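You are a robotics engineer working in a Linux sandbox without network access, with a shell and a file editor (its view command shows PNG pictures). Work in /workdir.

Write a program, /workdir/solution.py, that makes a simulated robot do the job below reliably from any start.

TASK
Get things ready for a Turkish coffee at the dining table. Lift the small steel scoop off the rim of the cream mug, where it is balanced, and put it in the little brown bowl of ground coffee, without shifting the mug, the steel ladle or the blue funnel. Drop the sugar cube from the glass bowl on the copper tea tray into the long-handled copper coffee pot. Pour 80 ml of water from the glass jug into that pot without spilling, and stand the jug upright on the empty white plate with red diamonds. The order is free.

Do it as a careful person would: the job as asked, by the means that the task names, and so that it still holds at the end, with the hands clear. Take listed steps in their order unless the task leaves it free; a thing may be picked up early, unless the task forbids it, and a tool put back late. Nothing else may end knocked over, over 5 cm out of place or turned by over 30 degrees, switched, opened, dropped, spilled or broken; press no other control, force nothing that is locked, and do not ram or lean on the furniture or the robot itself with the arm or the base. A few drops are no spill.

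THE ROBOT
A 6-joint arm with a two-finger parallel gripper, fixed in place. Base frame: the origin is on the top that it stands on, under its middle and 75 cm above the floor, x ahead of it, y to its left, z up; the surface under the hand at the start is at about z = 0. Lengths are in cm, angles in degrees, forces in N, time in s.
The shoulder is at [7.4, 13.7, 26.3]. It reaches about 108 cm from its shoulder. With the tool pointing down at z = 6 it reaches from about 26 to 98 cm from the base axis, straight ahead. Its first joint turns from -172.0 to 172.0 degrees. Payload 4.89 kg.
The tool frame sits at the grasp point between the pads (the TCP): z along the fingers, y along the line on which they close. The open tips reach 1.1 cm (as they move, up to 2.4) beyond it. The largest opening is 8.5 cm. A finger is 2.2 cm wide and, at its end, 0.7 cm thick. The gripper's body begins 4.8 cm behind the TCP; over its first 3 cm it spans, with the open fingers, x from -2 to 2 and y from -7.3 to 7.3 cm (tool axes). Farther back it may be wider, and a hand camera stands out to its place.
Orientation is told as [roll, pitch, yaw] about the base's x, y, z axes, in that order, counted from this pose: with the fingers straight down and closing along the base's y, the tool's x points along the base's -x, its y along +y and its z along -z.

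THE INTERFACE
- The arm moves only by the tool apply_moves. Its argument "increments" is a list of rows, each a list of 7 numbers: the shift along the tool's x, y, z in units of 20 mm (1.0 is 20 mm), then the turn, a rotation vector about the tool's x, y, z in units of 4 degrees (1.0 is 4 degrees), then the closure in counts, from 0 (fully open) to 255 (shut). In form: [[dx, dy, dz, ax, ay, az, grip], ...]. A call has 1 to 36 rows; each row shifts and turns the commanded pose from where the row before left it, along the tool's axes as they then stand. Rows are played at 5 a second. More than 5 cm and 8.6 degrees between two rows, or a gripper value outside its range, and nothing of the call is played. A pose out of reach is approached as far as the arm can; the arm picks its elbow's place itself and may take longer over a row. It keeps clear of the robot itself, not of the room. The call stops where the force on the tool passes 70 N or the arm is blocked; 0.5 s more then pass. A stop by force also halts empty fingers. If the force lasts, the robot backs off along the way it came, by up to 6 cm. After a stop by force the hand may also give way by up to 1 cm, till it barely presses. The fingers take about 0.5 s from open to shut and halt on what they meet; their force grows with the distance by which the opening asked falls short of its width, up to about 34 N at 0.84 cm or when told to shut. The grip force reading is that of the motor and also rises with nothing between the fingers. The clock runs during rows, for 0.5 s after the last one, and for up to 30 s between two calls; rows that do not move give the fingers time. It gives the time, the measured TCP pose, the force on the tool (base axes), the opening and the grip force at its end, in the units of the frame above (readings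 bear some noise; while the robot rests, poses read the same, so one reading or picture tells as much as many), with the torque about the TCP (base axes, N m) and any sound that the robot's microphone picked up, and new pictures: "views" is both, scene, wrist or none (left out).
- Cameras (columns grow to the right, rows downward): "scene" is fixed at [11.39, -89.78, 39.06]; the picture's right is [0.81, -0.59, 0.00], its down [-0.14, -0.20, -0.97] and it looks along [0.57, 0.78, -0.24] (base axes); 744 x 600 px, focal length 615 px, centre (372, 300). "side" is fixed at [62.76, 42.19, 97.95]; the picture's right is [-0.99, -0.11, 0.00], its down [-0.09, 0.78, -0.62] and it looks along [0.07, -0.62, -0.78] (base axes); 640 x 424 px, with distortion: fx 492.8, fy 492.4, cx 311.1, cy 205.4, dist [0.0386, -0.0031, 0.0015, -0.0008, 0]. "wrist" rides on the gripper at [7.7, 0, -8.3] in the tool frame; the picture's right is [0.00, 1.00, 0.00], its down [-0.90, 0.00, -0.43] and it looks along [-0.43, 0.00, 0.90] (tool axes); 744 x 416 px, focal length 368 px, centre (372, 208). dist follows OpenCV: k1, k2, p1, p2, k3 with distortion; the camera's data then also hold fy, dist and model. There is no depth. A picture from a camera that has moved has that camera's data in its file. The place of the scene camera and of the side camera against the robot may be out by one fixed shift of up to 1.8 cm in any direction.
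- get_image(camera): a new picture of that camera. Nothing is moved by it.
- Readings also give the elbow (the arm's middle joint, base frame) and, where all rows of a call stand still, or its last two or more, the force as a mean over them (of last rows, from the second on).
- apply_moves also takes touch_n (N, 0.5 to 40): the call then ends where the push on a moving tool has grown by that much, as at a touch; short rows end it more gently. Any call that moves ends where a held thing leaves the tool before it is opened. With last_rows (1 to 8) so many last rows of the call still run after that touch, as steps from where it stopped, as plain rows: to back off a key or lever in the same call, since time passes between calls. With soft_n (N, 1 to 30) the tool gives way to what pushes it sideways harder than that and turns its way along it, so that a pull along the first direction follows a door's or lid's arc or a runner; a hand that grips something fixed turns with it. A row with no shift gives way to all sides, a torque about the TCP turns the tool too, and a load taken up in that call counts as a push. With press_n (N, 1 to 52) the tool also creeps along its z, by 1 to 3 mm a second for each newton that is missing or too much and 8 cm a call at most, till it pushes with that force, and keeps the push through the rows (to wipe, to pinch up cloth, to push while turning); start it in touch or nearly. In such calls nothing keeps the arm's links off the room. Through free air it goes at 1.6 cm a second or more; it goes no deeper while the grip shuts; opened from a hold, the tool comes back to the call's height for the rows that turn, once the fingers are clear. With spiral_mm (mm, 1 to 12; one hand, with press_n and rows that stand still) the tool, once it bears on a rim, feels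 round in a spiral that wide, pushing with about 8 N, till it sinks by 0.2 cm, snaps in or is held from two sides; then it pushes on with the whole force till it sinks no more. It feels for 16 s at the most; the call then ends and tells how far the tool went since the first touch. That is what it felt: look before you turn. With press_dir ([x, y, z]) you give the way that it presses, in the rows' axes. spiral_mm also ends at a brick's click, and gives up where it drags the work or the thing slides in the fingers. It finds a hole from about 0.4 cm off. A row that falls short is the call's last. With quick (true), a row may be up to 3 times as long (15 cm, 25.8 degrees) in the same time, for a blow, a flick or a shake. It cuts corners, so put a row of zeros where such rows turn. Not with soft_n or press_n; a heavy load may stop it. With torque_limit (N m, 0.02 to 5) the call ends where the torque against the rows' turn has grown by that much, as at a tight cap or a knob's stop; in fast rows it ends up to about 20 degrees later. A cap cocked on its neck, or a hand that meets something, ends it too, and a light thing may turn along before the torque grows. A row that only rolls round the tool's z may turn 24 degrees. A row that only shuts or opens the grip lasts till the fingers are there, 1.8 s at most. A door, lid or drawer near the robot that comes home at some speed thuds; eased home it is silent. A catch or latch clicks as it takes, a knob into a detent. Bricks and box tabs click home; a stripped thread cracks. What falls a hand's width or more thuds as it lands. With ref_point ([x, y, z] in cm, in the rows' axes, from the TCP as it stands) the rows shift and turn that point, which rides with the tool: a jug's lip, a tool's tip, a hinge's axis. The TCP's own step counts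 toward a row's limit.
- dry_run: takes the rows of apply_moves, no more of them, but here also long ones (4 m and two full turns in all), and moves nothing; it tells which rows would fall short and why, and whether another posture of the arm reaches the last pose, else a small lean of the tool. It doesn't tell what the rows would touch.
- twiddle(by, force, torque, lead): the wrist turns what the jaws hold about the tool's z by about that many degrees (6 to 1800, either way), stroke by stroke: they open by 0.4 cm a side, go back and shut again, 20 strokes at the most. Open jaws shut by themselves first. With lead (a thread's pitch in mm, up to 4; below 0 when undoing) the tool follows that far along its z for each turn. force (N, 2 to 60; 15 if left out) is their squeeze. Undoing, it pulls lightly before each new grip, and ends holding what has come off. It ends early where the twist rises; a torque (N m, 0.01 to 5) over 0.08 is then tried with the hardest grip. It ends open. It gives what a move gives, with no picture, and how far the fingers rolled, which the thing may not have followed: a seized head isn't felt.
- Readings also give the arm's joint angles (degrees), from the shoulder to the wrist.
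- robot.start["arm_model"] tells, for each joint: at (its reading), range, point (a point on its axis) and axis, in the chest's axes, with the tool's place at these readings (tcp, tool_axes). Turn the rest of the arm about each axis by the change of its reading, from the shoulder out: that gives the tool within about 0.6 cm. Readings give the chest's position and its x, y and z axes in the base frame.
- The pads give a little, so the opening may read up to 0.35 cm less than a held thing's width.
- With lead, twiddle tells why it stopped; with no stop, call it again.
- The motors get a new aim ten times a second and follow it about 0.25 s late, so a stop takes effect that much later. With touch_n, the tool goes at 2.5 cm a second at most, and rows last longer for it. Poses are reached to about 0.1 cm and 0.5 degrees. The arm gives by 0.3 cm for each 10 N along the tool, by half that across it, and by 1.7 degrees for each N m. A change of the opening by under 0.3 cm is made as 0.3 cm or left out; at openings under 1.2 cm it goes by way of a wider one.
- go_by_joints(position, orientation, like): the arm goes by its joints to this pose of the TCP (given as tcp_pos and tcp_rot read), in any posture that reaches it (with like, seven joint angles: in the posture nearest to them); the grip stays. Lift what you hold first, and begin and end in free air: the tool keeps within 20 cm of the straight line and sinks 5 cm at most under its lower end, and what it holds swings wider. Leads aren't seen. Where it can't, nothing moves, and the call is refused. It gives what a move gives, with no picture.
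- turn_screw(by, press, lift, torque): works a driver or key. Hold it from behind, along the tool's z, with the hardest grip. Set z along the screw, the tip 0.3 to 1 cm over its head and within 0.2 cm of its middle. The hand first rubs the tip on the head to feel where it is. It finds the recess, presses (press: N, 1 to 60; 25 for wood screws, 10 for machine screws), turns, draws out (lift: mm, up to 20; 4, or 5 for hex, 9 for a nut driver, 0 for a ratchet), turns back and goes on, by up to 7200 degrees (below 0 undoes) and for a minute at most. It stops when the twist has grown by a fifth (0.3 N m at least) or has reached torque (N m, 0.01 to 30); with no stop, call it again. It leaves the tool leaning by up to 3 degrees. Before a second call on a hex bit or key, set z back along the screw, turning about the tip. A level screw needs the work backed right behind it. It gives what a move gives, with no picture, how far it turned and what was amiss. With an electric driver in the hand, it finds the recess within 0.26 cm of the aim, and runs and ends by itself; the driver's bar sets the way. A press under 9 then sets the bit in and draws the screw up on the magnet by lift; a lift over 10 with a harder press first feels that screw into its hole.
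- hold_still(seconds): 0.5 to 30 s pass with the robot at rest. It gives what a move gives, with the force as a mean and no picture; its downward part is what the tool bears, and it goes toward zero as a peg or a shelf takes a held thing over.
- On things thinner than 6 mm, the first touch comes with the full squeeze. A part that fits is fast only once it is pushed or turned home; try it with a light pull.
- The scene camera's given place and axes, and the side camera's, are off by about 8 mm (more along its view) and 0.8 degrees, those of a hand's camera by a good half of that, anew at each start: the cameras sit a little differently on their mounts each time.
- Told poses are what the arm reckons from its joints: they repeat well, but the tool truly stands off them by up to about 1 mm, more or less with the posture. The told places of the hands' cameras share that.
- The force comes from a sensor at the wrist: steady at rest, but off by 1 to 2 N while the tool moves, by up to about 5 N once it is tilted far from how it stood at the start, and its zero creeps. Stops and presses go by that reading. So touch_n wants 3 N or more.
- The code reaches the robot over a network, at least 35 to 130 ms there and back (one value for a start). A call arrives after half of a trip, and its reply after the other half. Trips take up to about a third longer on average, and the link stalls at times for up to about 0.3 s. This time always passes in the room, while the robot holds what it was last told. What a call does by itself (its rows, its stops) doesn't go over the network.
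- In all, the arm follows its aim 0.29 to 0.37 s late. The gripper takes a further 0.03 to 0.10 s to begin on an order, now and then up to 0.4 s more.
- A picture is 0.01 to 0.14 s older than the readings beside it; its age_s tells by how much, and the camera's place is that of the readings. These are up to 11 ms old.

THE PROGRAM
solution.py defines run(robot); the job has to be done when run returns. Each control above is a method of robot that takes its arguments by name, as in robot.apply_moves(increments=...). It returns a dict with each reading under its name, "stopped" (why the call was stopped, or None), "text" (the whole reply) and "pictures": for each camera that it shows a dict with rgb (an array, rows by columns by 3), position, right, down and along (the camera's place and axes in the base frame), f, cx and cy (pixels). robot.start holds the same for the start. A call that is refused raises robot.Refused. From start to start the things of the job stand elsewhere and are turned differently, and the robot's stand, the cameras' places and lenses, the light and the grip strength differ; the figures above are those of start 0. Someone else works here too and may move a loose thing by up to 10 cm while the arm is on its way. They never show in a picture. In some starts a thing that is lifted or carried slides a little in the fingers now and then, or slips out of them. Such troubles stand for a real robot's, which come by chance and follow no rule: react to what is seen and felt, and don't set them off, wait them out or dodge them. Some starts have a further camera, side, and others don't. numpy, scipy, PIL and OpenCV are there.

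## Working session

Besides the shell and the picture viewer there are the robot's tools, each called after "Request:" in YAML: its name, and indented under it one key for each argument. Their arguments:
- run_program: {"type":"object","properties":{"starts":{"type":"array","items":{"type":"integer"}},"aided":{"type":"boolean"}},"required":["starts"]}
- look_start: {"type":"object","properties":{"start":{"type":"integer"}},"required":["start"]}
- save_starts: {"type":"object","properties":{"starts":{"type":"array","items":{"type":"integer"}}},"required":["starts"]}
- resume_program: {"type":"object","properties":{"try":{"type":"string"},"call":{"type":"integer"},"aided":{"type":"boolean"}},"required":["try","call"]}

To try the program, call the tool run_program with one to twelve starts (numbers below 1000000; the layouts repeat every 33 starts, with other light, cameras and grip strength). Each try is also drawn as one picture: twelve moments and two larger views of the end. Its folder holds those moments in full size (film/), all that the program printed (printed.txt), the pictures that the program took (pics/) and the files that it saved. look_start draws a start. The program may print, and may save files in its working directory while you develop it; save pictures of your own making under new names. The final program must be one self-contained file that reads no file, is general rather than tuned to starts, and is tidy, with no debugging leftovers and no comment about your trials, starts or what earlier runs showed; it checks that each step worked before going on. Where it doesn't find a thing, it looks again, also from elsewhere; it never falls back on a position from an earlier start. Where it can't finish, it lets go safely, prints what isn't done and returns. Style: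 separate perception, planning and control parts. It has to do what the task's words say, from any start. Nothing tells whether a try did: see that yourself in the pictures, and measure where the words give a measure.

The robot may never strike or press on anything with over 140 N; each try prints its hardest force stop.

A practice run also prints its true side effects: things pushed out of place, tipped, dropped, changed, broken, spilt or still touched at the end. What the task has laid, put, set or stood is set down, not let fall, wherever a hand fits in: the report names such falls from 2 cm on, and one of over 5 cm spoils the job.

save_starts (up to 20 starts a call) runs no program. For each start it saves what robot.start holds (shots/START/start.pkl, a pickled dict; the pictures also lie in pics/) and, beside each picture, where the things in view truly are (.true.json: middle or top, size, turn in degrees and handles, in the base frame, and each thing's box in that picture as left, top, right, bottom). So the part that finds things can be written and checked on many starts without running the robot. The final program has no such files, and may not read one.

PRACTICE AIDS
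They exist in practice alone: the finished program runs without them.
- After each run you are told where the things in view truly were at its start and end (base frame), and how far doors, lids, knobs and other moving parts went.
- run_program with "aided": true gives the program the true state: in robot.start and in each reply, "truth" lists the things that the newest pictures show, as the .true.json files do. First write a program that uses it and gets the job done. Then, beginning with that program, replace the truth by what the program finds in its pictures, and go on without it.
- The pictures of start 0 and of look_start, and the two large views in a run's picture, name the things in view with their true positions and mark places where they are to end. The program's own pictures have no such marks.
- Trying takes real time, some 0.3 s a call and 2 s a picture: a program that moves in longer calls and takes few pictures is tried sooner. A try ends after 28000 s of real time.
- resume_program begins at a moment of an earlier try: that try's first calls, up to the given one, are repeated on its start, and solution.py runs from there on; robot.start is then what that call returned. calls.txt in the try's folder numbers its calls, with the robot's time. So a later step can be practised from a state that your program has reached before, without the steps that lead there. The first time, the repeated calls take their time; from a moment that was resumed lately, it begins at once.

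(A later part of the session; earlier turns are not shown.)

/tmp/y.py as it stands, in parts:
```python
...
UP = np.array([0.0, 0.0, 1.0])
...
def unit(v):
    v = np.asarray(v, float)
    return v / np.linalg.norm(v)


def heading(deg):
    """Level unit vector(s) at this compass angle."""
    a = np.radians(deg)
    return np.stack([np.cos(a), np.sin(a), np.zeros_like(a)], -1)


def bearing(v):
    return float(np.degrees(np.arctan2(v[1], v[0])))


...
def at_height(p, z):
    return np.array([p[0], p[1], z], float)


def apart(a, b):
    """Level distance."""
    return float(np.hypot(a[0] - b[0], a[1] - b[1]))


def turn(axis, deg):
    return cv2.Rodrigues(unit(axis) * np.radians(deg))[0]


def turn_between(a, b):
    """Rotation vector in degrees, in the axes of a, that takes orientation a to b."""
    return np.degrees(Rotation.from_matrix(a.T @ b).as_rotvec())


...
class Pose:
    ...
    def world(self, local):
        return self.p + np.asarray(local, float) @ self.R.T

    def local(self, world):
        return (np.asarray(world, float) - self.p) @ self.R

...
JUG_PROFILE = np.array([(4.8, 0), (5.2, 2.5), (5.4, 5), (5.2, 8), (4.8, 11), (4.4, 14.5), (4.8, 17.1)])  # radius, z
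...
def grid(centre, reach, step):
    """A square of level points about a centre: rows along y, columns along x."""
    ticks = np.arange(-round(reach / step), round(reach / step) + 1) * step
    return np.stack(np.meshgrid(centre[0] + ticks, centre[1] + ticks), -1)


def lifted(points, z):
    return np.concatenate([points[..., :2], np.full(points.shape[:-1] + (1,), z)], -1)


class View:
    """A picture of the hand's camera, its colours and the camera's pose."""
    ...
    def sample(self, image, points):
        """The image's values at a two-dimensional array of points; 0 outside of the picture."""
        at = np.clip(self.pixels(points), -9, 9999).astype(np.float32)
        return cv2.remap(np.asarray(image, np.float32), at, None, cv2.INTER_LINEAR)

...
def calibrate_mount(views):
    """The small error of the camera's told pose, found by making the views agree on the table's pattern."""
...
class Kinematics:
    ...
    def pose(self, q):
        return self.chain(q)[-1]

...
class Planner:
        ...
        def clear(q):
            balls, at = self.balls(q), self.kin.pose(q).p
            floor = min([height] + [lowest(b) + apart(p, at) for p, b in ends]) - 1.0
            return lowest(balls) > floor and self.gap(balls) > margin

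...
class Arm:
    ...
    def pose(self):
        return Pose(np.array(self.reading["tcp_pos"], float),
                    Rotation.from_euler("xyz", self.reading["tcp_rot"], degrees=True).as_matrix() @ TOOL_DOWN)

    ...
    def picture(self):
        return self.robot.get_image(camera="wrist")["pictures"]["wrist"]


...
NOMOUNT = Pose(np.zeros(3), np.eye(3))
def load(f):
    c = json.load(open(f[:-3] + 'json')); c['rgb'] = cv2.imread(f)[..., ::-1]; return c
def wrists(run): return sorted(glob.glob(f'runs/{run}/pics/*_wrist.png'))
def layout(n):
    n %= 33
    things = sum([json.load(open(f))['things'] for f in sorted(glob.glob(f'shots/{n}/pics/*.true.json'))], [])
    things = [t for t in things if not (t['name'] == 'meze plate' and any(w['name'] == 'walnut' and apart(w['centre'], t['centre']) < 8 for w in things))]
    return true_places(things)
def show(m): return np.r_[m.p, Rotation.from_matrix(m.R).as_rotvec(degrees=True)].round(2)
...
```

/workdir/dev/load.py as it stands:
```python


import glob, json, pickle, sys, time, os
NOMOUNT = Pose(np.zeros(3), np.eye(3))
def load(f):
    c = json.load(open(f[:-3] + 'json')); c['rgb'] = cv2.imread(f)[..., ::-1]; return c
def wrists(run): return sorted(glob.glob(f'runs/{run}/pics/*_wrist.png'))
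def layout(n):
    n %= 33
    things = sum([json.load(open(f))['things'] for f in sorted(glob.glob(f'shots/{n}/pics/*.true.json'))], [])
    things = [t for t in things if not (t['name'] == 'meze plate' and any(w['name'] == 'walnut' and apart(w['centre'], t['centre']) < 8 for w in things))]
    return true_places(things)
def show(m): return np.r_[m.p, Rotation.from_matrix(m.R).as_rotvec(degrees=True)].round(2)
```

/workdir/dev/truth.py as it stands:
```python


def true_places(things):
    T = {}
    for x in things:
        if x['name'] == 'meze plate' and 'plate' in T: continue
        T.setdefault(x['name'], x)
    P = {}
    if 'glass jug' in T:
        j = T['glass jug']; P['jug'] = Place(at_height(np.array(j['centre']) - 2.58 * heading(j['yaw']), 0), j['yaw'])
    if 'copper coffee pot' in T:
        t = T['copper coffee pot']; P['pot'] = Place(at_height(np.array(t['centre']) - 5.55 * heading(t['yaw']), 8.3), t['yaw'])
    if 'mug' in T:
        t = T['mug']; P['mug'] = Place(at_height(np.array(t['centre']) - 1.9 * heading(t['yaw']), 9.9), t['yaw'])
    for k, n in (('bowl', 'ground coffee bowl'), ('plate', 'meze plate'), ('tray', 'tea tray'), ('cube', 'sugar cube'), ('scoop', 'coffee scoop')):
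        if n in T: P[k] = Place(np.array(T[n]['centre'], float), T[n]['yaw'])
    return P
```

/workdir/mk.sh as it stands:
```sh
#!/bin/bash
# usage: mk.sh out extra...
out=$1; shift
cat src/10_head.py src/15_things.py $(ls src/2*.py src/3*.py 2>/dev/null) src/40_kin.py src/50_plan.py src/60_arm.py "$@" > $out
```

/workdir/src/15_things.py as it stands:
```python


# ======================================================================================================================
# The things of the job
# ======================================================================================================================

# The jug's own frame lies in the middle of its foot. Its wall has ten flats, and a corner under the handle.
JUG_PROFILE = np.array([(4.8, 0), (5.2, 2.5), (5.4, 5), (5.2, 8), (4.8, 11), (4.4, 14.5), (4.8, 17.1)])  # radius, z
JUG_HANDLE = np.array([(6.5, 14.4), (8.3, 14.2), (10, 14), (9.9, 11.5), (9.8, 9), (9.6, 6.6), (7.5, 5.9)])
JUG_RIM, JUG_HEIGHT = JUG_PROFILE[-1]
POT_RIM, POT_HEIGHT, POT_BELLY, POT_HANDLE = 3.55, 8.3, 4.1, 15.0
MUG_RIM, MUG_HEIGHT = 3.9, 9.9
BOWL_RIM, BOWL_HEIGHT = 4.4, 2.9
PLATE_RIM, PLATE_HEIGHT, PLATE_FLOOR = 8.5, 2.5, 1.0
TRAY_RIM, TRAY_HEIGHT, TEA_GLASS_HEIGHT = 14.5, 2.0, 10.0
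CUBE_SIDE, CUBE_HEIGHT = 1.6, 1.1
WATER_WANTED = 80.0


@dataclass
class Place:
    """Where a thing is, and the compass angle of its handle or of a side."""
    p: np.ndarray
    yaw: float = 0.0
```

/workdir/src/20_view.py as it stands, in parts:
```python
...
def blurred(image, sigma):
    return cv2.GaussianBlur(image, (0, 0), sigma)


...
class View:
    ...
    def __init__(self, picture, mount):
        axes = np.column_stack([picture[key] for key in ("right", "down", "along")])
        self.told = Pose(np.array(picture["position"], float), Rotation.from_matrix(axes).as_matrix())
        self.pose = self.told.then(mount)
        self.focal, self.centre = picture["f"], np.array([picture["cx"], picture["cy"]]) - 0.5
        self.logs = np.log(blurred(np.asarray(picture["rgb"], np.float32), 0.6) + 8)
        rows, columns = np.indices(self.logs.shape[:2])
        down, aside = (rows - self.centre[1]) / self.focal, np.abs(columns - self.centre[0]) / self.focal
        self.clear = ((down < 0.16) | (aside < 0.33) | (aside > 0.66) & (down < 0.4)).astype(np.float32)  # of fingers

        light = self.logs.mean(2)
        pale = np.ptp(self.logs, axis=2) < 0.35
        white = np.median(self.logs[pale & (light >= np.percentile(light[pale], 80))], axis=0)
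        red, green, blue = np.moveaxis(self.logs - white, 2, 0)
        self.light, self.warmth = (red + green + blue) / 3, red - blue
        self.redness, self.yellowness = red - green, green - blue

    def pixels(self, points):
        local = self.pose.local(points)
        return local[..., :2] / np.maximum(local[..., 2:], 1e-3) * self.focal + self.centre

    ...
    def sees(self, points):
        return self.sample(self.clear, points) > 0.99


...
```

View /workdir/v/a.png

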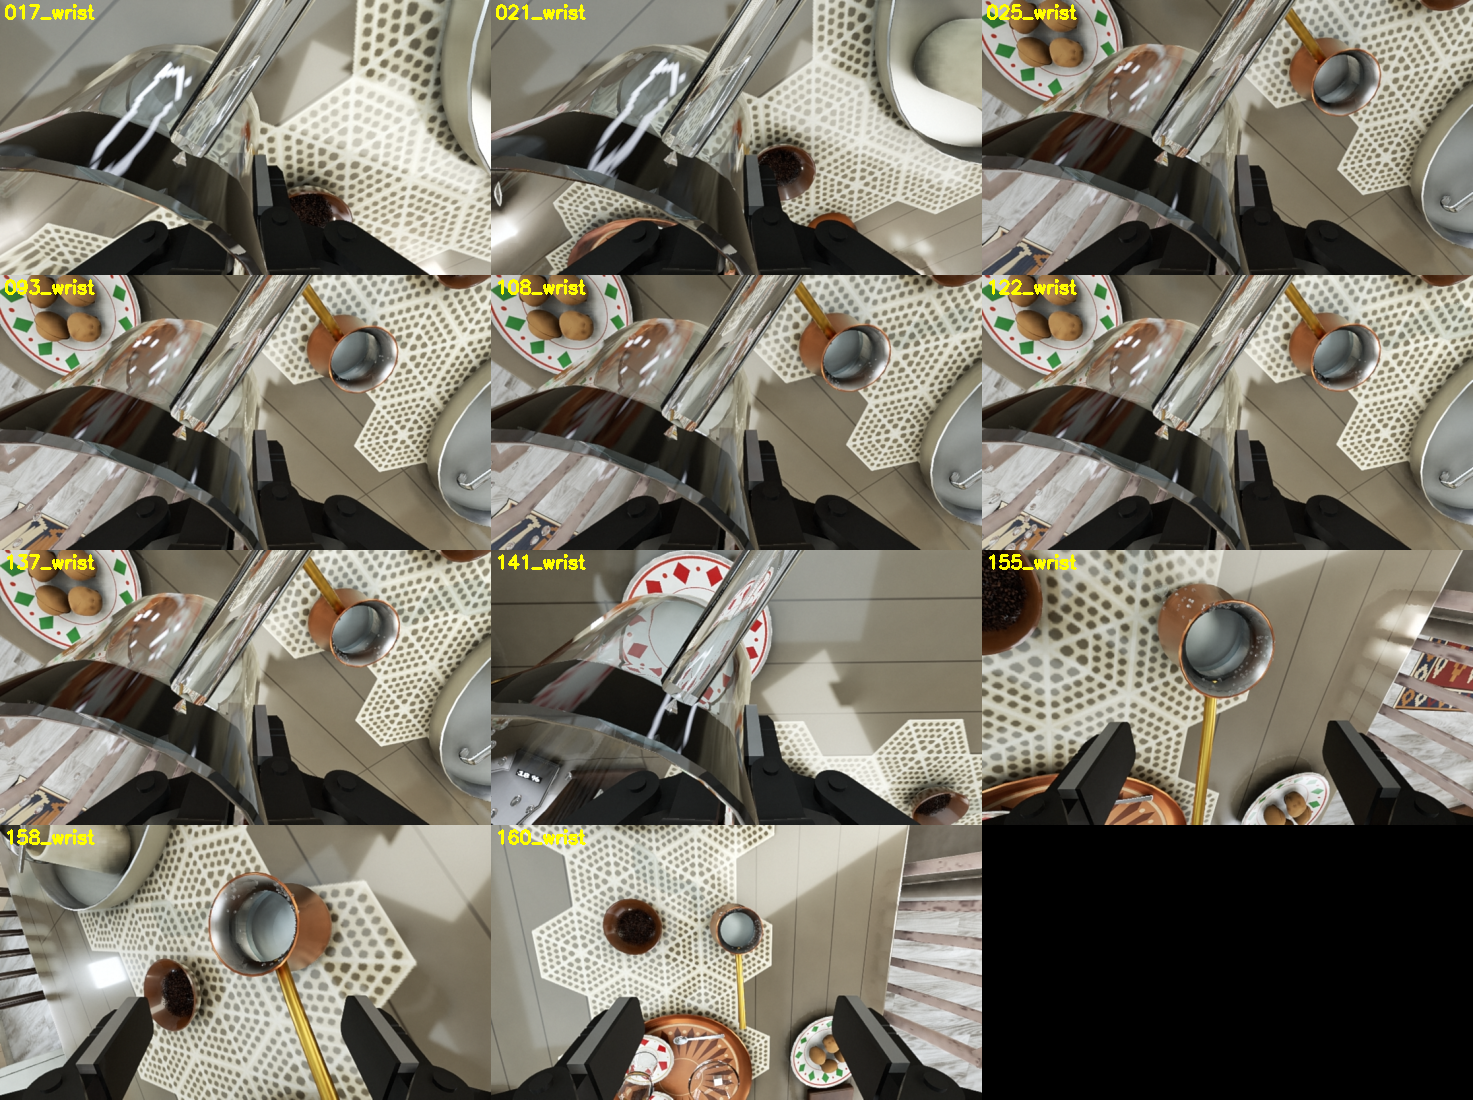

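```bash
cd /workdir && cat > /tmp/x4.py <<'EOF'
rows = []
for s in (1, 9, 23):
    fs = wrists(f'012_start{s}'); P = layout(s); V = [View(load(f), NOMOUNT) for f in fs]
    try: m = Pose(*pickle.load(open(f'dev/mount_012_start{s}.pkl', 'rb')))
    except Exception:
        m = calibrate_mount([V[i] for i in (1, 2, 3, 12, 13, 14)]); pickle.dump((m.p, m.R), open(f'dev/mount_012_start{s}.pkl', 'wb'))
    print(s, show(m), P['pot'].p)
    V = [View(load(f), m) for f in fs]
    pts = lifted(grid(P['pot'].p, 4.5, 0.035), 8.3)
    top = [np.exp(V[i].sample(V[i].logs, pts)) - 8 for i in range(6, 11)]
    ch = [V[i].sample(V[i].warmth, pts) for i in range(6, 11)]
    rows.append(np.hstack([np.clip(t[..., ::-1] * 1.3, 0, 255) for t in top]).astype(np.uint8))
    rows.append(np.hstack([cv2.cvtColor(np.clip(128 - (c - (ch[0] if k else 0)) * 500, 0, 255).astype(np.uint8), cv2.COLOR_GRAY2BGR) for k, c in enumerate(ch)]))
cv2.imwrite('v/a.png', np.vstack(rows))
EOF
./mk.sh /tmp/y.py dev/truth.py dev/load.py /tmp/x4.py && python3 /tmp/y.py
```

```text
1 [ 0.02  0.52  0.88 -0.91 -0.5   0.52] [ 77.05 -43.     8.3 ]
9 [-0.29  0.28  0.69 -0.5   0.38 -0.11] [ 77.05 -43.     8.3 ]
23 [-0.36 -0.37  1.2   0.38  0.01  0.13] [35.37555736  4.27555736  8.3       ]
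```

View /workdir/v/a.png

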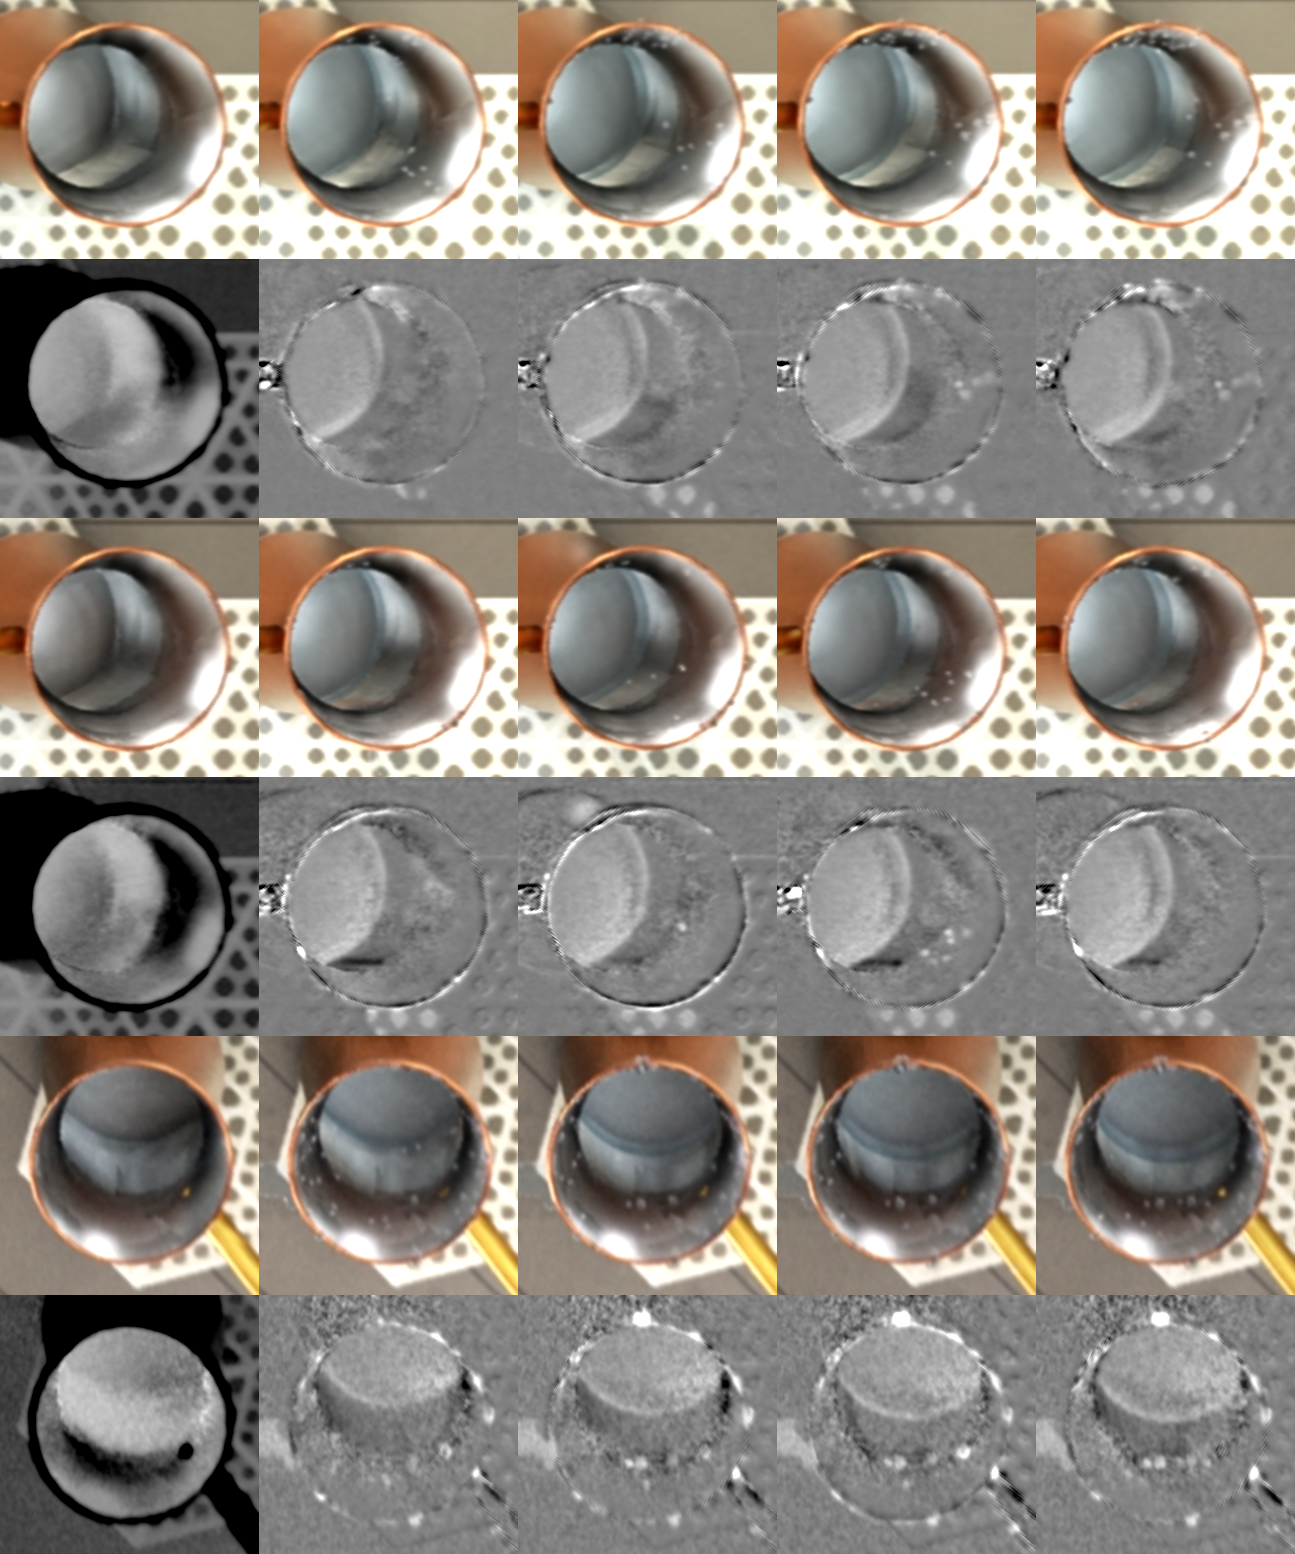

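```bash
cd /workdir && cat > /tmp/x4.py <<'EOF'
rows = []
for s in (1, 5, 9, 23, 27, 29):
    fs = wrists(f'008_start{s}'); m = Pose(*pickle.load(open(f'dev/mount_008_start{s}.pkl', 'rb'))); P = layout(s)
    row = []
    for i, n, z, reach in ((7, 'scoop', 10.2, 8), (8, 'scoop', 10.2, 8), (5, 'jug', 14.6, 12), (6, 'jug', 14.6, 12), (12, 'cube', 1.9, 5), (13, 'cube', 1.9, 5)):
        v = View(load(fs[i]), m); pl = P[n]
        pts = Pose(at_height(pl.p, z), turn(UP, pl.yaw)).world(lifted(grid((0, 0), reach, reach / 125), 0))
        row.append(np.clip(np.exp(v.sample(v.logs, pts)) - 8, 0, 255)[..., ::-1].astype(np.uint8))
    rows.append(np.hstack(row)); print(s, P['scoop'], P['cube'], P['mug'])
cv2.imwrite('v/a.png', np.vstack(rows))
EOF
./mk.sh /tmp/y.py dev/truth.py dev/load.py /tmp/x4.py && python3 /tmp/y.py
```

```text
1 Place(p=array([101. , -24.3,   9.9]), yaw=90.0) Place(p=array([ 46.1, -39.4,   1.5]), yaw=4.0) Place(p=array([101. , -25.9,   9.9]), yaw=-90.0)
5 Place(p=array([ 99.7, -28.7,   9.9]), yaw=-94.0) Place(p=array([ 46.1, -39.4,   1.5]), yaw=4.0) Place(p=array([ 99.7674627, -27.0953717,   9.9      ]), yaw=86.0)
9 Place(p=array([101. , -24.3,   9.9]), yaw=90.0) Place(p=array([ 46.1, -39.4,   1.5]), yaw=4.0) Place(p=array([101. , -25.9,   9.9]), yaw=-90.0)
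23 Place(p=array([ 35.3, -26.8,   9.9]), yaw=-50.0) Place(p=array([59.7, 23.6,  1.5]), yaw=-131.0) Place(p=array([ 34.24651216, -25.6339482 ,   9.9       ]), yaw=131.0)
27 Place(p=array([ 31.6, -25.9,   9.9]), yaw=-45.0) Place(p=array([59.7, 23.6,  1.5]), yaw=-131.0) Place(p=array([ 30.44350288, -24.84350288,   9.9       ]), yaw=135.0)
29 Place(p=array([ 32.9, -12.4,   9.9]), yaw=132.0) Place(p=array([66.8, 30.6,  1.5]), yaw=-131.0) Place(p=array([ 33.92865185, -13.58802483,   9.9       ]), yaw=-48.0)
```

View /workdir/v/a.png

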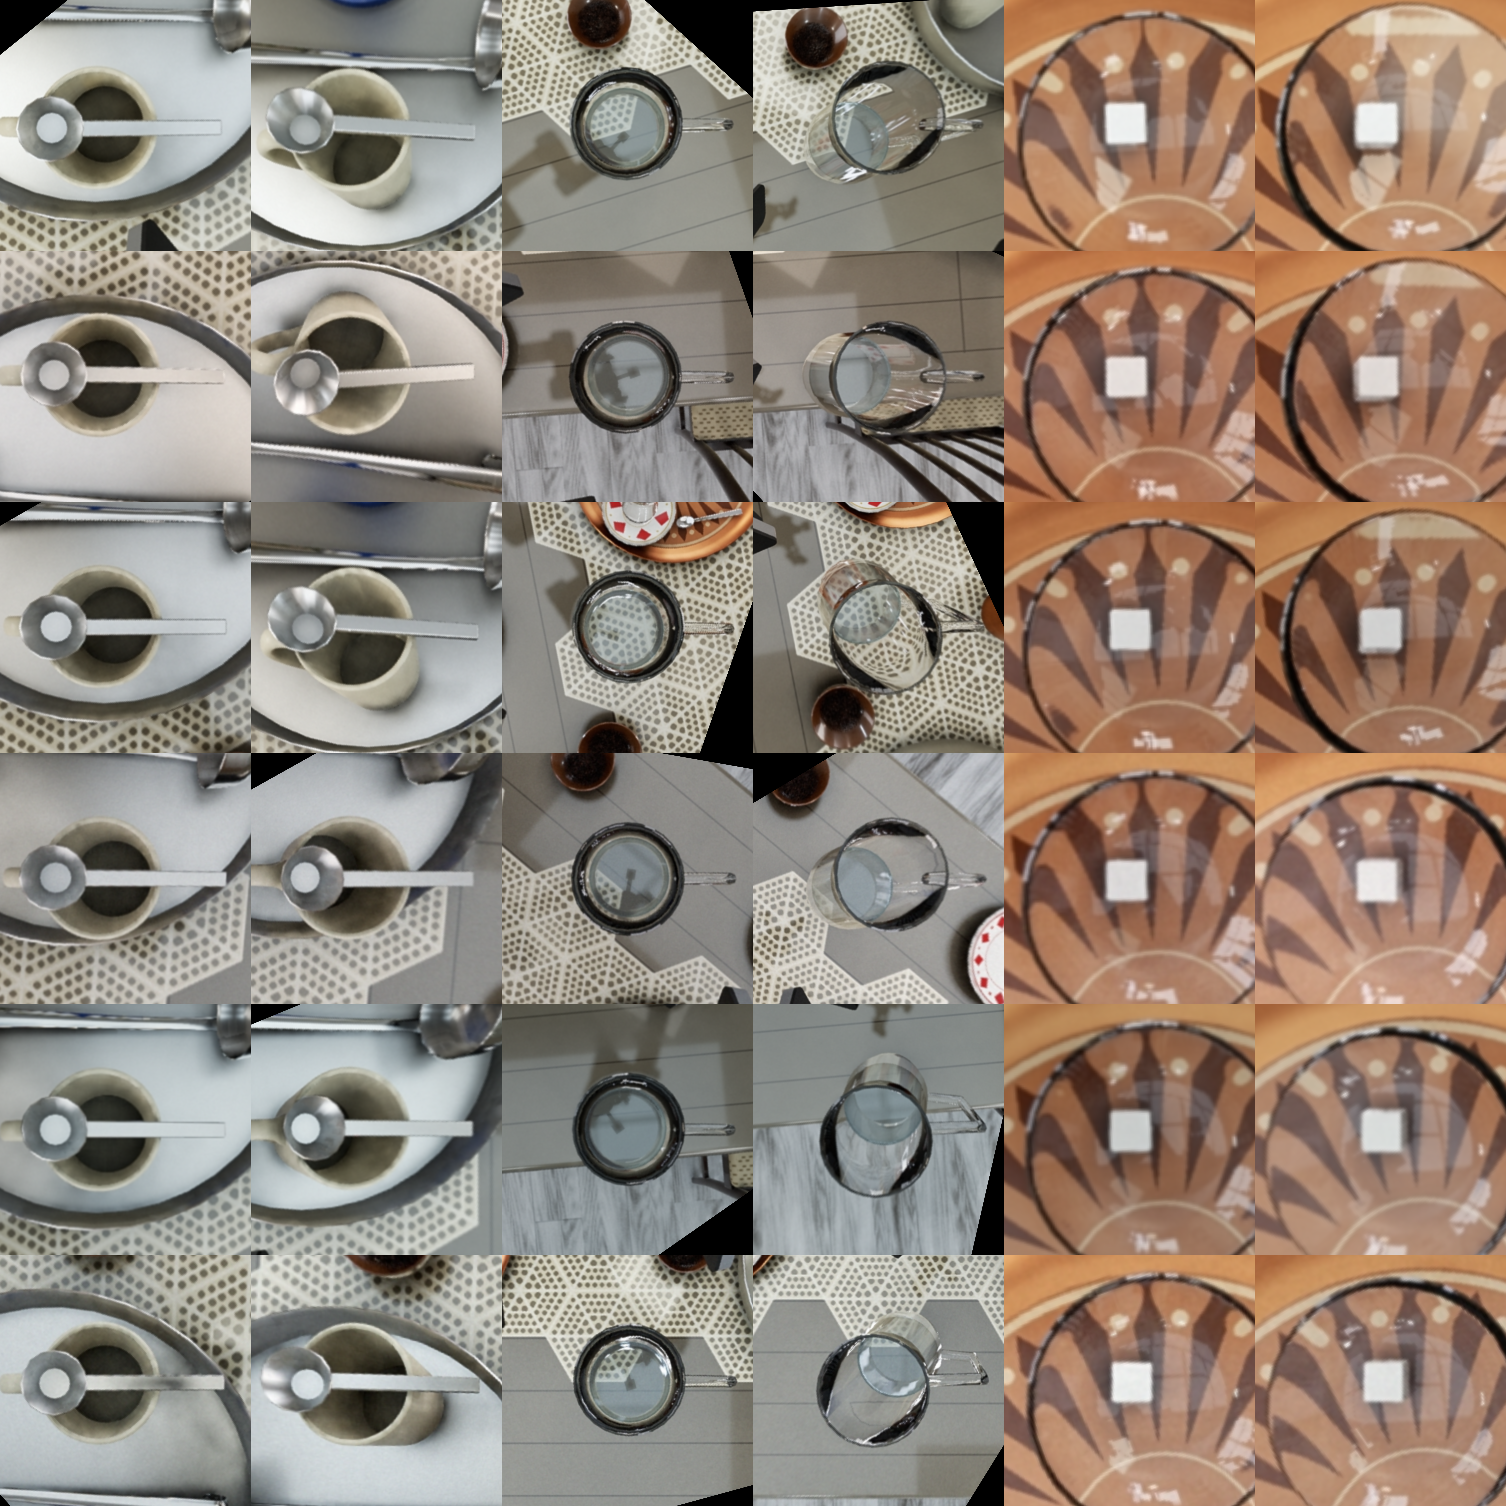

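```bash
cd /workdir && python3 - <<'EOF'
import re
s = open('src/20_view.py').read()
s = s.replace('''        self.clear = ((down < 0.16) | (aside < 0.33) | (aside > 0.66) & (down < 0.4)).astype(np.float32)  # of fingers
''', '''        under_tip, outward = down - 0.04 - 0.01 * picture["opening"], aside + 0.05 - 0.044 * picture["opening"]
        fingers = (under_tip > 0) & (outward > 0) & (outward < 0.27 + 0.8 * under_tip)
        self.clear = (~fingers).astype(np.float32)

        slope = (cv2.Sobel(self.logs, cv2.CV_32F, 1, 0) + 1j * cv2.Sobel(self.logs, cv2.CV_32F, 0, 1)) / 8
        edges = (slope ** 2).sum(2) / (cv2.dilate((np.abs(slope) ** 2).sum(2), np.ones((3, 3))) + 0.004)
        self.edges = np.dstack([edges.real, edges.imag]) * self.clear[..., None]
''')
open('src/20_view.py', 'w').write(s)
s = open('dev/load.py').read()
s = s.replace("def load(f):\n    c = json.load(open(f[:-3] + 'json'));", "def load(f, opening=8.5):\n    c = json.load(open(f[:-3] + 'json')); c['opening'] = opening;")
open('dev/load.py', 'w').write(s)
EOF
cat > src/32_outline.py <<'EOF'


def strokes(corners, spacing=0.4):
    """An outline: short strokes (start, end) along the line through these corners."""
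    corners = np.asarray(corners, float)
    parts = []
    for a, b in zip(corners, corners[1:]):
        count = max(1, round(np.linalg.norm(b - a) / spacing))
        starts = a + (np.arange(count)[:, None] + 0.5) / count * (b - a)
        parts.append(np.stack([starts, starts + 0.02 * unit(b - a)], 1))
    return np.vstack(parts)


def circle(radius, z, x=0.0, count=48):
    angles = np.arange(count)[:, None] * 360.0 / count + [0, 0.5]
    return radius * heading(angles) + [x, 0, z]


def bar(start, end, width):
    """The two sides of a handle from one (x, z) to another."""
    return np.vstack([strokes([(start[0], y, start[1]), (end[0], y, end[1])]) for y in (-width / 2, width / 2)])


def outline_scores(views, outline, places, axes, blur=0.0):
    """How well the outline lies on the pictures' edges, up to 1, for each of many poses."""
    points = np.einsum("mij,nkj->mnki", axes, outline, optimize=True) + places[:, None, None]
    scores = []
    for view in views:
        at = view.pixels(points)
        stroke = (at[:, :, 1] - at[:, :, 0]) @ [1, 1j]
        edges = view.sample(blurred(view.edges, blur) if blur else view.edges, points[:, :, 0]) @ [1, 1j]
        along = -(edges * np.exp(-2j * np.angle(stroke))).real
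        scores.append(along.sum(1) / np.maximum(view.sees(points[:, :, 0]).sum(1), 0.6 * len(outline)))
    return np.mean(scores, axis=0)


def fit_outline(views, outline, guess, doubt):
    """Score and pose of the best fit near a guess. The doubt is that of its x, y, z, roll, pitch and yaw."""
    random = np.random.default_rng(0)
    best, scatter = np.zeros((1, 6)), np.diag(np.square(doubt, dtype=float))
    for blur in (3, 3, 2, 2, 1.2, 1.2, 0.7, 0.7, 0, 0, 0):
        trials = np.vstack([best[:1], random.multivariate_normal(best.mean(0), scatter, 500)])
        axes = guess.R @ Rotation.from_euler("xyz", trials[:, 3:], degrees=True).as_matrix()
        scores = outline_scores(views, outline, guess.world(trials[:, :3]), axes, blur)
        best = trials[np.argsort(-scores)[:30]]
        scatter = 1.2 * np.cov(best.T) + 0.15 * scatter
    k = np.argmax(scores)
    return float(scores[k]), Pose(guess.world(trials[k, :3]), axes[k])
EOF
cat > /tmp/x4.py <<'EOF'
D = {}
for s in (1, 5, 9, 23, 27, 29):
    fs = wrists(f'008_start{s}'); m = Pose(*pickle.load(open(f'dev/mount_008_start{s}.pkl', 'rb')))
    D[s] = layout(s), [View(load(f), m) for f in fs]
IDX = {'plate': [4], 'pot': [9, 10], 'bowl': [11], 'mug': [7, 8], 'jug': [5, 6]}
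G = {'plate': (8.5, 2.5), 'pot': (3.55, 8.3), 'bowl': (4.4, 2.9), 'mug': (3.9, 9.9), 'jug': (4.8, 17.1)}
for n, (r, z) in G.items():
    prof = []; rs = r + np.arange(-0.6, 0.31, 0.05)
    for s, (P, V) in D.items():
        vs = [V[i] for i in IDX[n]]; t0 = time.time()
        sc, p = fit_outline(vs, circle(r, z), Pose(at_height(P[n].p, 0), np.eye(3)), [0.2, 0.2, 0, 0, 0, 0])
        prof.append([outline_scores(vs, circle(x, z), p.p[None], p.R[None])[0] for x in rs])
        print(n, s, round(sc, 2), (p.p - P[n].p)[:2].round(2), end=' | ')
    print(round(time.time() - t0, 1)); print('  ', ' '.join(f'{x:.2f}:{y:.2f}' for x, y in zip(rs, np.mean(prof, 0))))
SC = np.vstack([circle(2.0, 0, -4.3, 32), bar((-2.2, 0), (6.5, 0), 0.9), strokes([(6.5, -0.45, 0), (6.5, 0.45, 0)], 0.15)])
for s, (P, V) in D.items():
    g = Pose(at_height(P['scoop'].p, 10.5), turn(UP, P['scoop'].yaw) @ turn([0, 1, 0], 9))
    sc, p = fit_outline(V[7:9], SC, g, [0.3, 0.3, 0.3, 2, 2, 2])
    print(s, round(sc, 2), g.local(p.p).round(2), turn_between(g.R, p.R).round(1), [round(outline_scores(V[7:9], circle(x, 0, -4.3), p.p[None], p.R[None])[0], 2) for x in (1.8, 1.9, 2, 2.1, 2.2)], [round(outline_scores(V[7:9], bar((-2.2, 0), (6.5, 0), x), p.p[None], p.R[None])[0], 2) for x in (.7, .8, .9, 1, 1.1)], [round(outline_scores(V[7:9], strokes([(x, -0.45, 0), (x, 0.45, 0)], 0.15), p.p[None], p.R[None])[0], 2) for x in (6.2, 6.3, 6.4, 6.5, 6.6, 6.7, 6.8)])
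EOF
./mk.sh /tmp/y.py dev/truth.py dev/load.py /tmp/x4.py && python3 /tmp/y.py | sed 's/np.float64//g'
```

```text
plate 1 0.68 [-0.18 -0.12] | plate 5 0.69 [-0.11  0.06] | plate 9 0.57 [-0.04  0.08] | plate 23 0.73 [ 0.13 -0.01] | plate 27 0.63 [-0.11 -0.04] | plate 29 0.57 [-0.1  -0.15] | 0.1
   7.90:0.73 7.95:0.59 8.00:0.31 8.05:0.13 8.10:0.09 8.15:0.10 8.20:0.10 8.25:0.12 8.30:0.24 8.35:0.44 8.40:0.65 8.45:0.75 8.50:0.64 8.55:0.39 8.60:0.17 8.65:0.05 8.70:0.04 8.75:0.07 8.80:0.09
pot 1 0.5 [-0.14 -0.12] | pot 5 0.44 [-0.11  0.02] | pot 9 0.39 [-0.01  0.06] | pot 23 0.48 [ 0.06 -0.09] | pot 27 0.52 [-0.09 -0.12] | pot 29 0.5 [-0.06 -0.19] | 0.6
   2.95:0.46 3.00:0.47 3.05:0.48 3.10:0.50 3.15:0.53 3.20:0.51 3.25:0.45 3.30:0.39 3.35:0.39 3.40:0.39 3.45:0.42 3.50:0.50 3.55:0.47 3.60:0.32 3.65:0.17 3.70:0.08 3.75:0.02 3.80:-0.02 3.85:-0.03
bowl 1 0.62 [-0.09 -0.15] | bowl 5 0.53 [-0.04  0.04] | bowl 9 0.59 [0.12 0.08] | bowl 23 0.57 [ 0.   -0.11] | bowl 27 0.59 [-0.1  -0.06] | bowl 29 0.6 [-0.15 -0.26] | 0.3
   3.80:0.36 3.85:0.35 3.90:0.34 3.95:0.32 4.00:0.31 4.05:0.32 4.10:0.33 4.15:0.33 4.20:0.30 4.25:0.31 4.30:0.40 4.35:0.52 4.40:0.58 4.45:0.49 4.50:0.32 4.55:0.19 4.60:0.10 4.65:0.04 4.70:0.01
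mug 1 0.31 [ 0.15 -0.39] | mug 5 0.37 [0.08 0.13] | mug 9 0.36 [ 0.33 -0.21] | mug 23 0.33 [-0.29  0.32] | mug 27 0.33 [-0.18 -0.02] | mug 29 0.34 [-0.1  -0.25] | 0.3
   3.30:0.14 3.35:0.14 3.40:0.16 3.45:0.20 3.50:0.22 3.55:0.20 3.60:0.20 3.65:0.23 3.70:0.27 3.75:0.26 3.80:0.25 3.85:0.31 3.90:0.34 3.95:0.27 4.00:0.18 4.05:0.14 4.10:0.13 4.15:0.11 4.20:0.10
jug 1 0.4 [-0.13 -0.15] | jug 5 0.41 [-0.16  0.05] | jug 9 0.38 [0.05 0.02] | jug 23 0.49 [ 0.19 -0.  ] | jug 27 0.54 [-0.05 -0.03] | jug 29 0.47 [-0.03 -0.1 ] | 0.3
   4.20:0.19 4.25:0.21 4.30:0.24 4.35:0.28 4.40:0.32 4.45:0.32 4.50:0.27 4.55:0.26 4.60:0.32 4.65:0.32 4.70:0.35 4.75:0.42 4.80:0.45 4.85:0.40 4.90:0.35 4.95:0.31 5.00:0.22 5.05:0.10 5.10:0.04
1 0.45 [-0.28  0.19  0.13] [-2.  -0.7  0.4] [(0.12), (0.26), (0.39), (0.06), (-0.02)] [(0.13), (0.27), (0.53), (0.5), (0.36)] [(-0.07), (-0.07), (-0.08), (0.12), (0.06), (0.27), (0.06)]
5 0.48 [-0.11 -0.1   0.1 ] [ 2.  -0.1  0.2] [(0.17), (0.26), (0.51), (0.06), (-0.05)] [(0.07), (0.23), (0.54), (0.54), (0.38)] [(-0.06), (-0.08), (-0.06), (-0.04), (0.22), (0.22), (0.03)]
9 0.48 [-0.04 -0.    0.11] [ 0.1 -0.   0.3] [(0.09), (0.31), (0.5), (0.03), (-0.06)] [(0.16), (0.26), (0.55), (0.58), (0.4)] [(-0.09), (-0.08), (-0.07), (-0.07), (0.14), (0.35), (0.09)]
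23 0.49 [-0.08 -0.    0.3 ] [ 1.6 -0.9  0.6] [(0.12), (0.28), (0.49), (0.03), (-0.05)] [(0.1), (0.31), (0.5), (0.58), (0.48)] [(-0.08), (-0.06), (0.07), (0.37), (0.43), (0.12), (0.01)]
27 0.47 [-0.06 -0.    0.31] [-5.4 -0.5 -0.3] [(0.1), (0.26), (0.48), (0.08), (-0.01)] [(0.19), (0.28), (0.45), (0.55), (0.38)] [(-0.06), (-0.04), (0.16), (0.52), (0.4), (0.05), (0.06)]
29 0.43 [-0.12  0.17  0.24] [ 1.7 -2.2  0.4] [(0.12), (0.22), (0.42), (0.08), (-0.03)] [(0.13), (0.26), (0.45), (0.45), (0.32)] [(-0.08), (-0.1), (-0.07), (0.29), (0.1), (0.3), (0.1)]
```

```bash
cd /workdir && cat > /tmp/x4.py <<'EOF'
from scipy.ndimage import gaussian_filter1d
D = {}
for s in (1, 5, 9, 23, 27, 29):
    fs = wrists(f'008_start{s}'); m = Pose(*pickle.load(open(f'dev/mount_008_start{s}.pkl', 'rb')))
    D[s] = layout(s), [View(load(f), m) for f in fs]
RIM = np.vstack([circle(4.8, 17.1), circle(4.42, 17.1)])
ims = []
for s, (P, V) in D.items():
    vs = V[5:7]
    sc, p = fit_outline(vs, RIM, Pose(at_height(P['jug'].p, 0), turn(UP, P['jug'].yaw)), [0.2, 0.2, 0, 0, 0, 0])
    yaws = np.arange(-180, 180, 1.0); axes = p.R @ Rotation.from_euler('z', yaws[:, None], degrees=True).as_matrix()
    H = np.vstack([bar((5.4, 14.6), (10, 14.1), w) for w in (0.3, 0.9)] + [bar((10, 13.5), (9.6, 7), 0.8)])
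    for H in (H, H[:48]):
        r = outline_scores(vs, H, np.tile(p.p, (360, 1)), axes, 1.5); k = r.argmax()
        print(s, round(sc, 2), yaws[k], r[k].round(2), r[abs(yaws - yaws[k]) > 15].max().round(2), end=' | ')
    v = V[6]; sc, p = fit_outline([v], RIM, p, [0.1, 0.1, 0, 0, 0, 0])
    z = np.arange(2, 11, 0.02); ang = bearing(p.p - v.pose.p) + np.linspace(-60, 60, 61)
    wall = p.p + (np.interp(z, JUG_PROFILE[:, 1], JUG_PROFILE[:, 0]) - 0.35)[:, None, None] * heading(ang) + z[:, None, None] * UP
    w = v.sample(v.warmth, wall); d = gaussian_filter1d(w, 8, axis=0, order=1) * 20
    prof = np.median(d, axis=1); k = prof.argmax()
    print('level', z[k].round(2), prof[k].round(3), prof[abs(z - z[k]) > 0.6].max().round(3), np.degrees(np.arctan2(apart(v.pose.p, p.p), v.pose.p[2] - 17.1)).round())
    ims.append(cv2.resize(np.hstack([cv2.cvtColor(np.clip(128 - w * 500, 0, 255).astype(np.uint8), cv2.COLOR_GRAY2BGR), np.clip(np.exp(v.sample(v.logs, wall)), 0, 255)[..., ::-1].astype(np.uint8)])[::-1], None, fx=2, fy=1))
cv2.imwrite('v/a.png', np.hstack(ims))
EOF
./mk.sh /tmp/y.py dev/truth.py dev/load.py /tmp/x4.py && python3 /tmp/y.py | sed 's/np.float64//g'
```

```text
1 0.43 0.0 0.19 0.08 | 1 0.43 0.0 0.19 0.08 | level 7.1 0.09 0.03 29.0
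5 0.36 -1.0 0.25 0.16 | 5 0.36 0.0 0.24 0.14 | level 7.6 0.099 0.043 25.0
9 0.38 0.0 0.21 0.09 | 9 0.38 0.0 0.19 0.14 | level 7.38 0.06 0.021 27.0
23 0.38 0.0 0.17 0.08 | 23 0.38 1.0 0.15 0.06 | level 7.7 0.066 0.02 26.0
27 0.45 0.0 0.26 0.13 | 27 0.45 0.0 0.26 0.13 | level 8.54 0.056 0.018 26.0
29 0.38 0.0 0.22 0.06 | 29 0.38 0.0 0.22 0.06 | level 7.04 0.06 0.016 27.0
```

View /workdir/v/a.png

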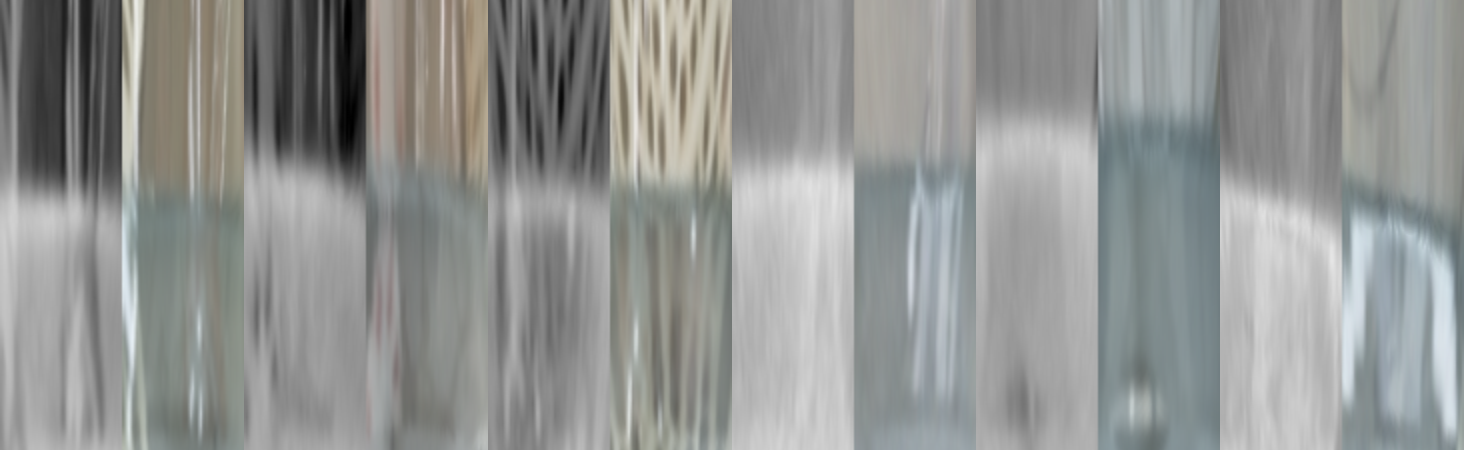

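```bash
cd /workdir && cat > /tmp/x4.py <<'EOF'
RIM = np.vstack([circle(4.8, 17.1), circle(4.42, 17.1)])
ims = []
for s in (1, 5, 9, 23, 27, 29):
    fs = wrists(f'008_start{s}'); m = Pose(*pickle.load(open(f'dev/mount_008_start{s}.pkl', 'rb'))); P = layout(s)
    V = [View(load(f), m) for f in fs[5:7]]; v = V[1]
    g = Pose(at_height(P['jug'].p, 0), turn(UP, P['jug'].yaw))
    top = fit_outline(V[:1], RIM, g, [0.2, 0.2, 0, 0, 0, 0])[1]
    print(s, [(fit_outline([v], o, g, [0.1, 0.1, 0, 0, 0, 0])[1].p - top.p)[:2].round(2) for o in (RIM, circle(4.8, 17.1), circle(4.5, 17.1), circle(4.42, 17.1))])
    pts = top.world(lifted(grid((0, 0), 6, 6 / 245), 17.1))
    im = np.clip(np.exp(v.sample(v.logs, pts)), 0, 255)[..., ::-1].astype(np.uint8).copy()
    for r in (4.8, 4.42):
        for a in range(0, 360, 6): cv2.circle(im, tuple(np.round(245 + r * heading(a)[:2] * 245 / 6).astype(int).tolist()), 1, (0, 0, 255), -1)
    ims.append(im)
cv2.imwrite('v/a.png', np.vstack([np.hstack(ims[:3]), np.hstack(ims[3:])]))
EOF
./mk.sh /tmp/y.py dev/truth.py dev/load.py /tmp/x4.py && python3 /tmp/y.py | sed 's/np.float64//g'
```

```text
1 [array([-0.23,  0.09]), array([-0.11,  0.05]), array([-0.25,  0.04]), array([-0.33,  0.09])]
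5 [array([-0.19,  0.01]), array([ 0.08, -0.04]), array([-0.14, -0.04]), array([-0.24, -0.02])]
9 [array([-0.19,  0.03]), array([-0.06,  0.01]), array([-0.25, -0.04]), array([-0.31,  0.04])]
23 [array([-0.09, -0.03]), array([-0.06, -0.04]), array([-0.16,  0.2 ]), array([-0.43,  0.28])]
27 [array([-0.18,  0.16]), array([-0.03,  0.03]), array([-0.14,  0.22]), array([-0.25,  0.18])]
29 [array([0.09, 0.08]), array([0.04, 0.19]), array([-0.17,  0.15]), array([0.39, 0.08])]
```

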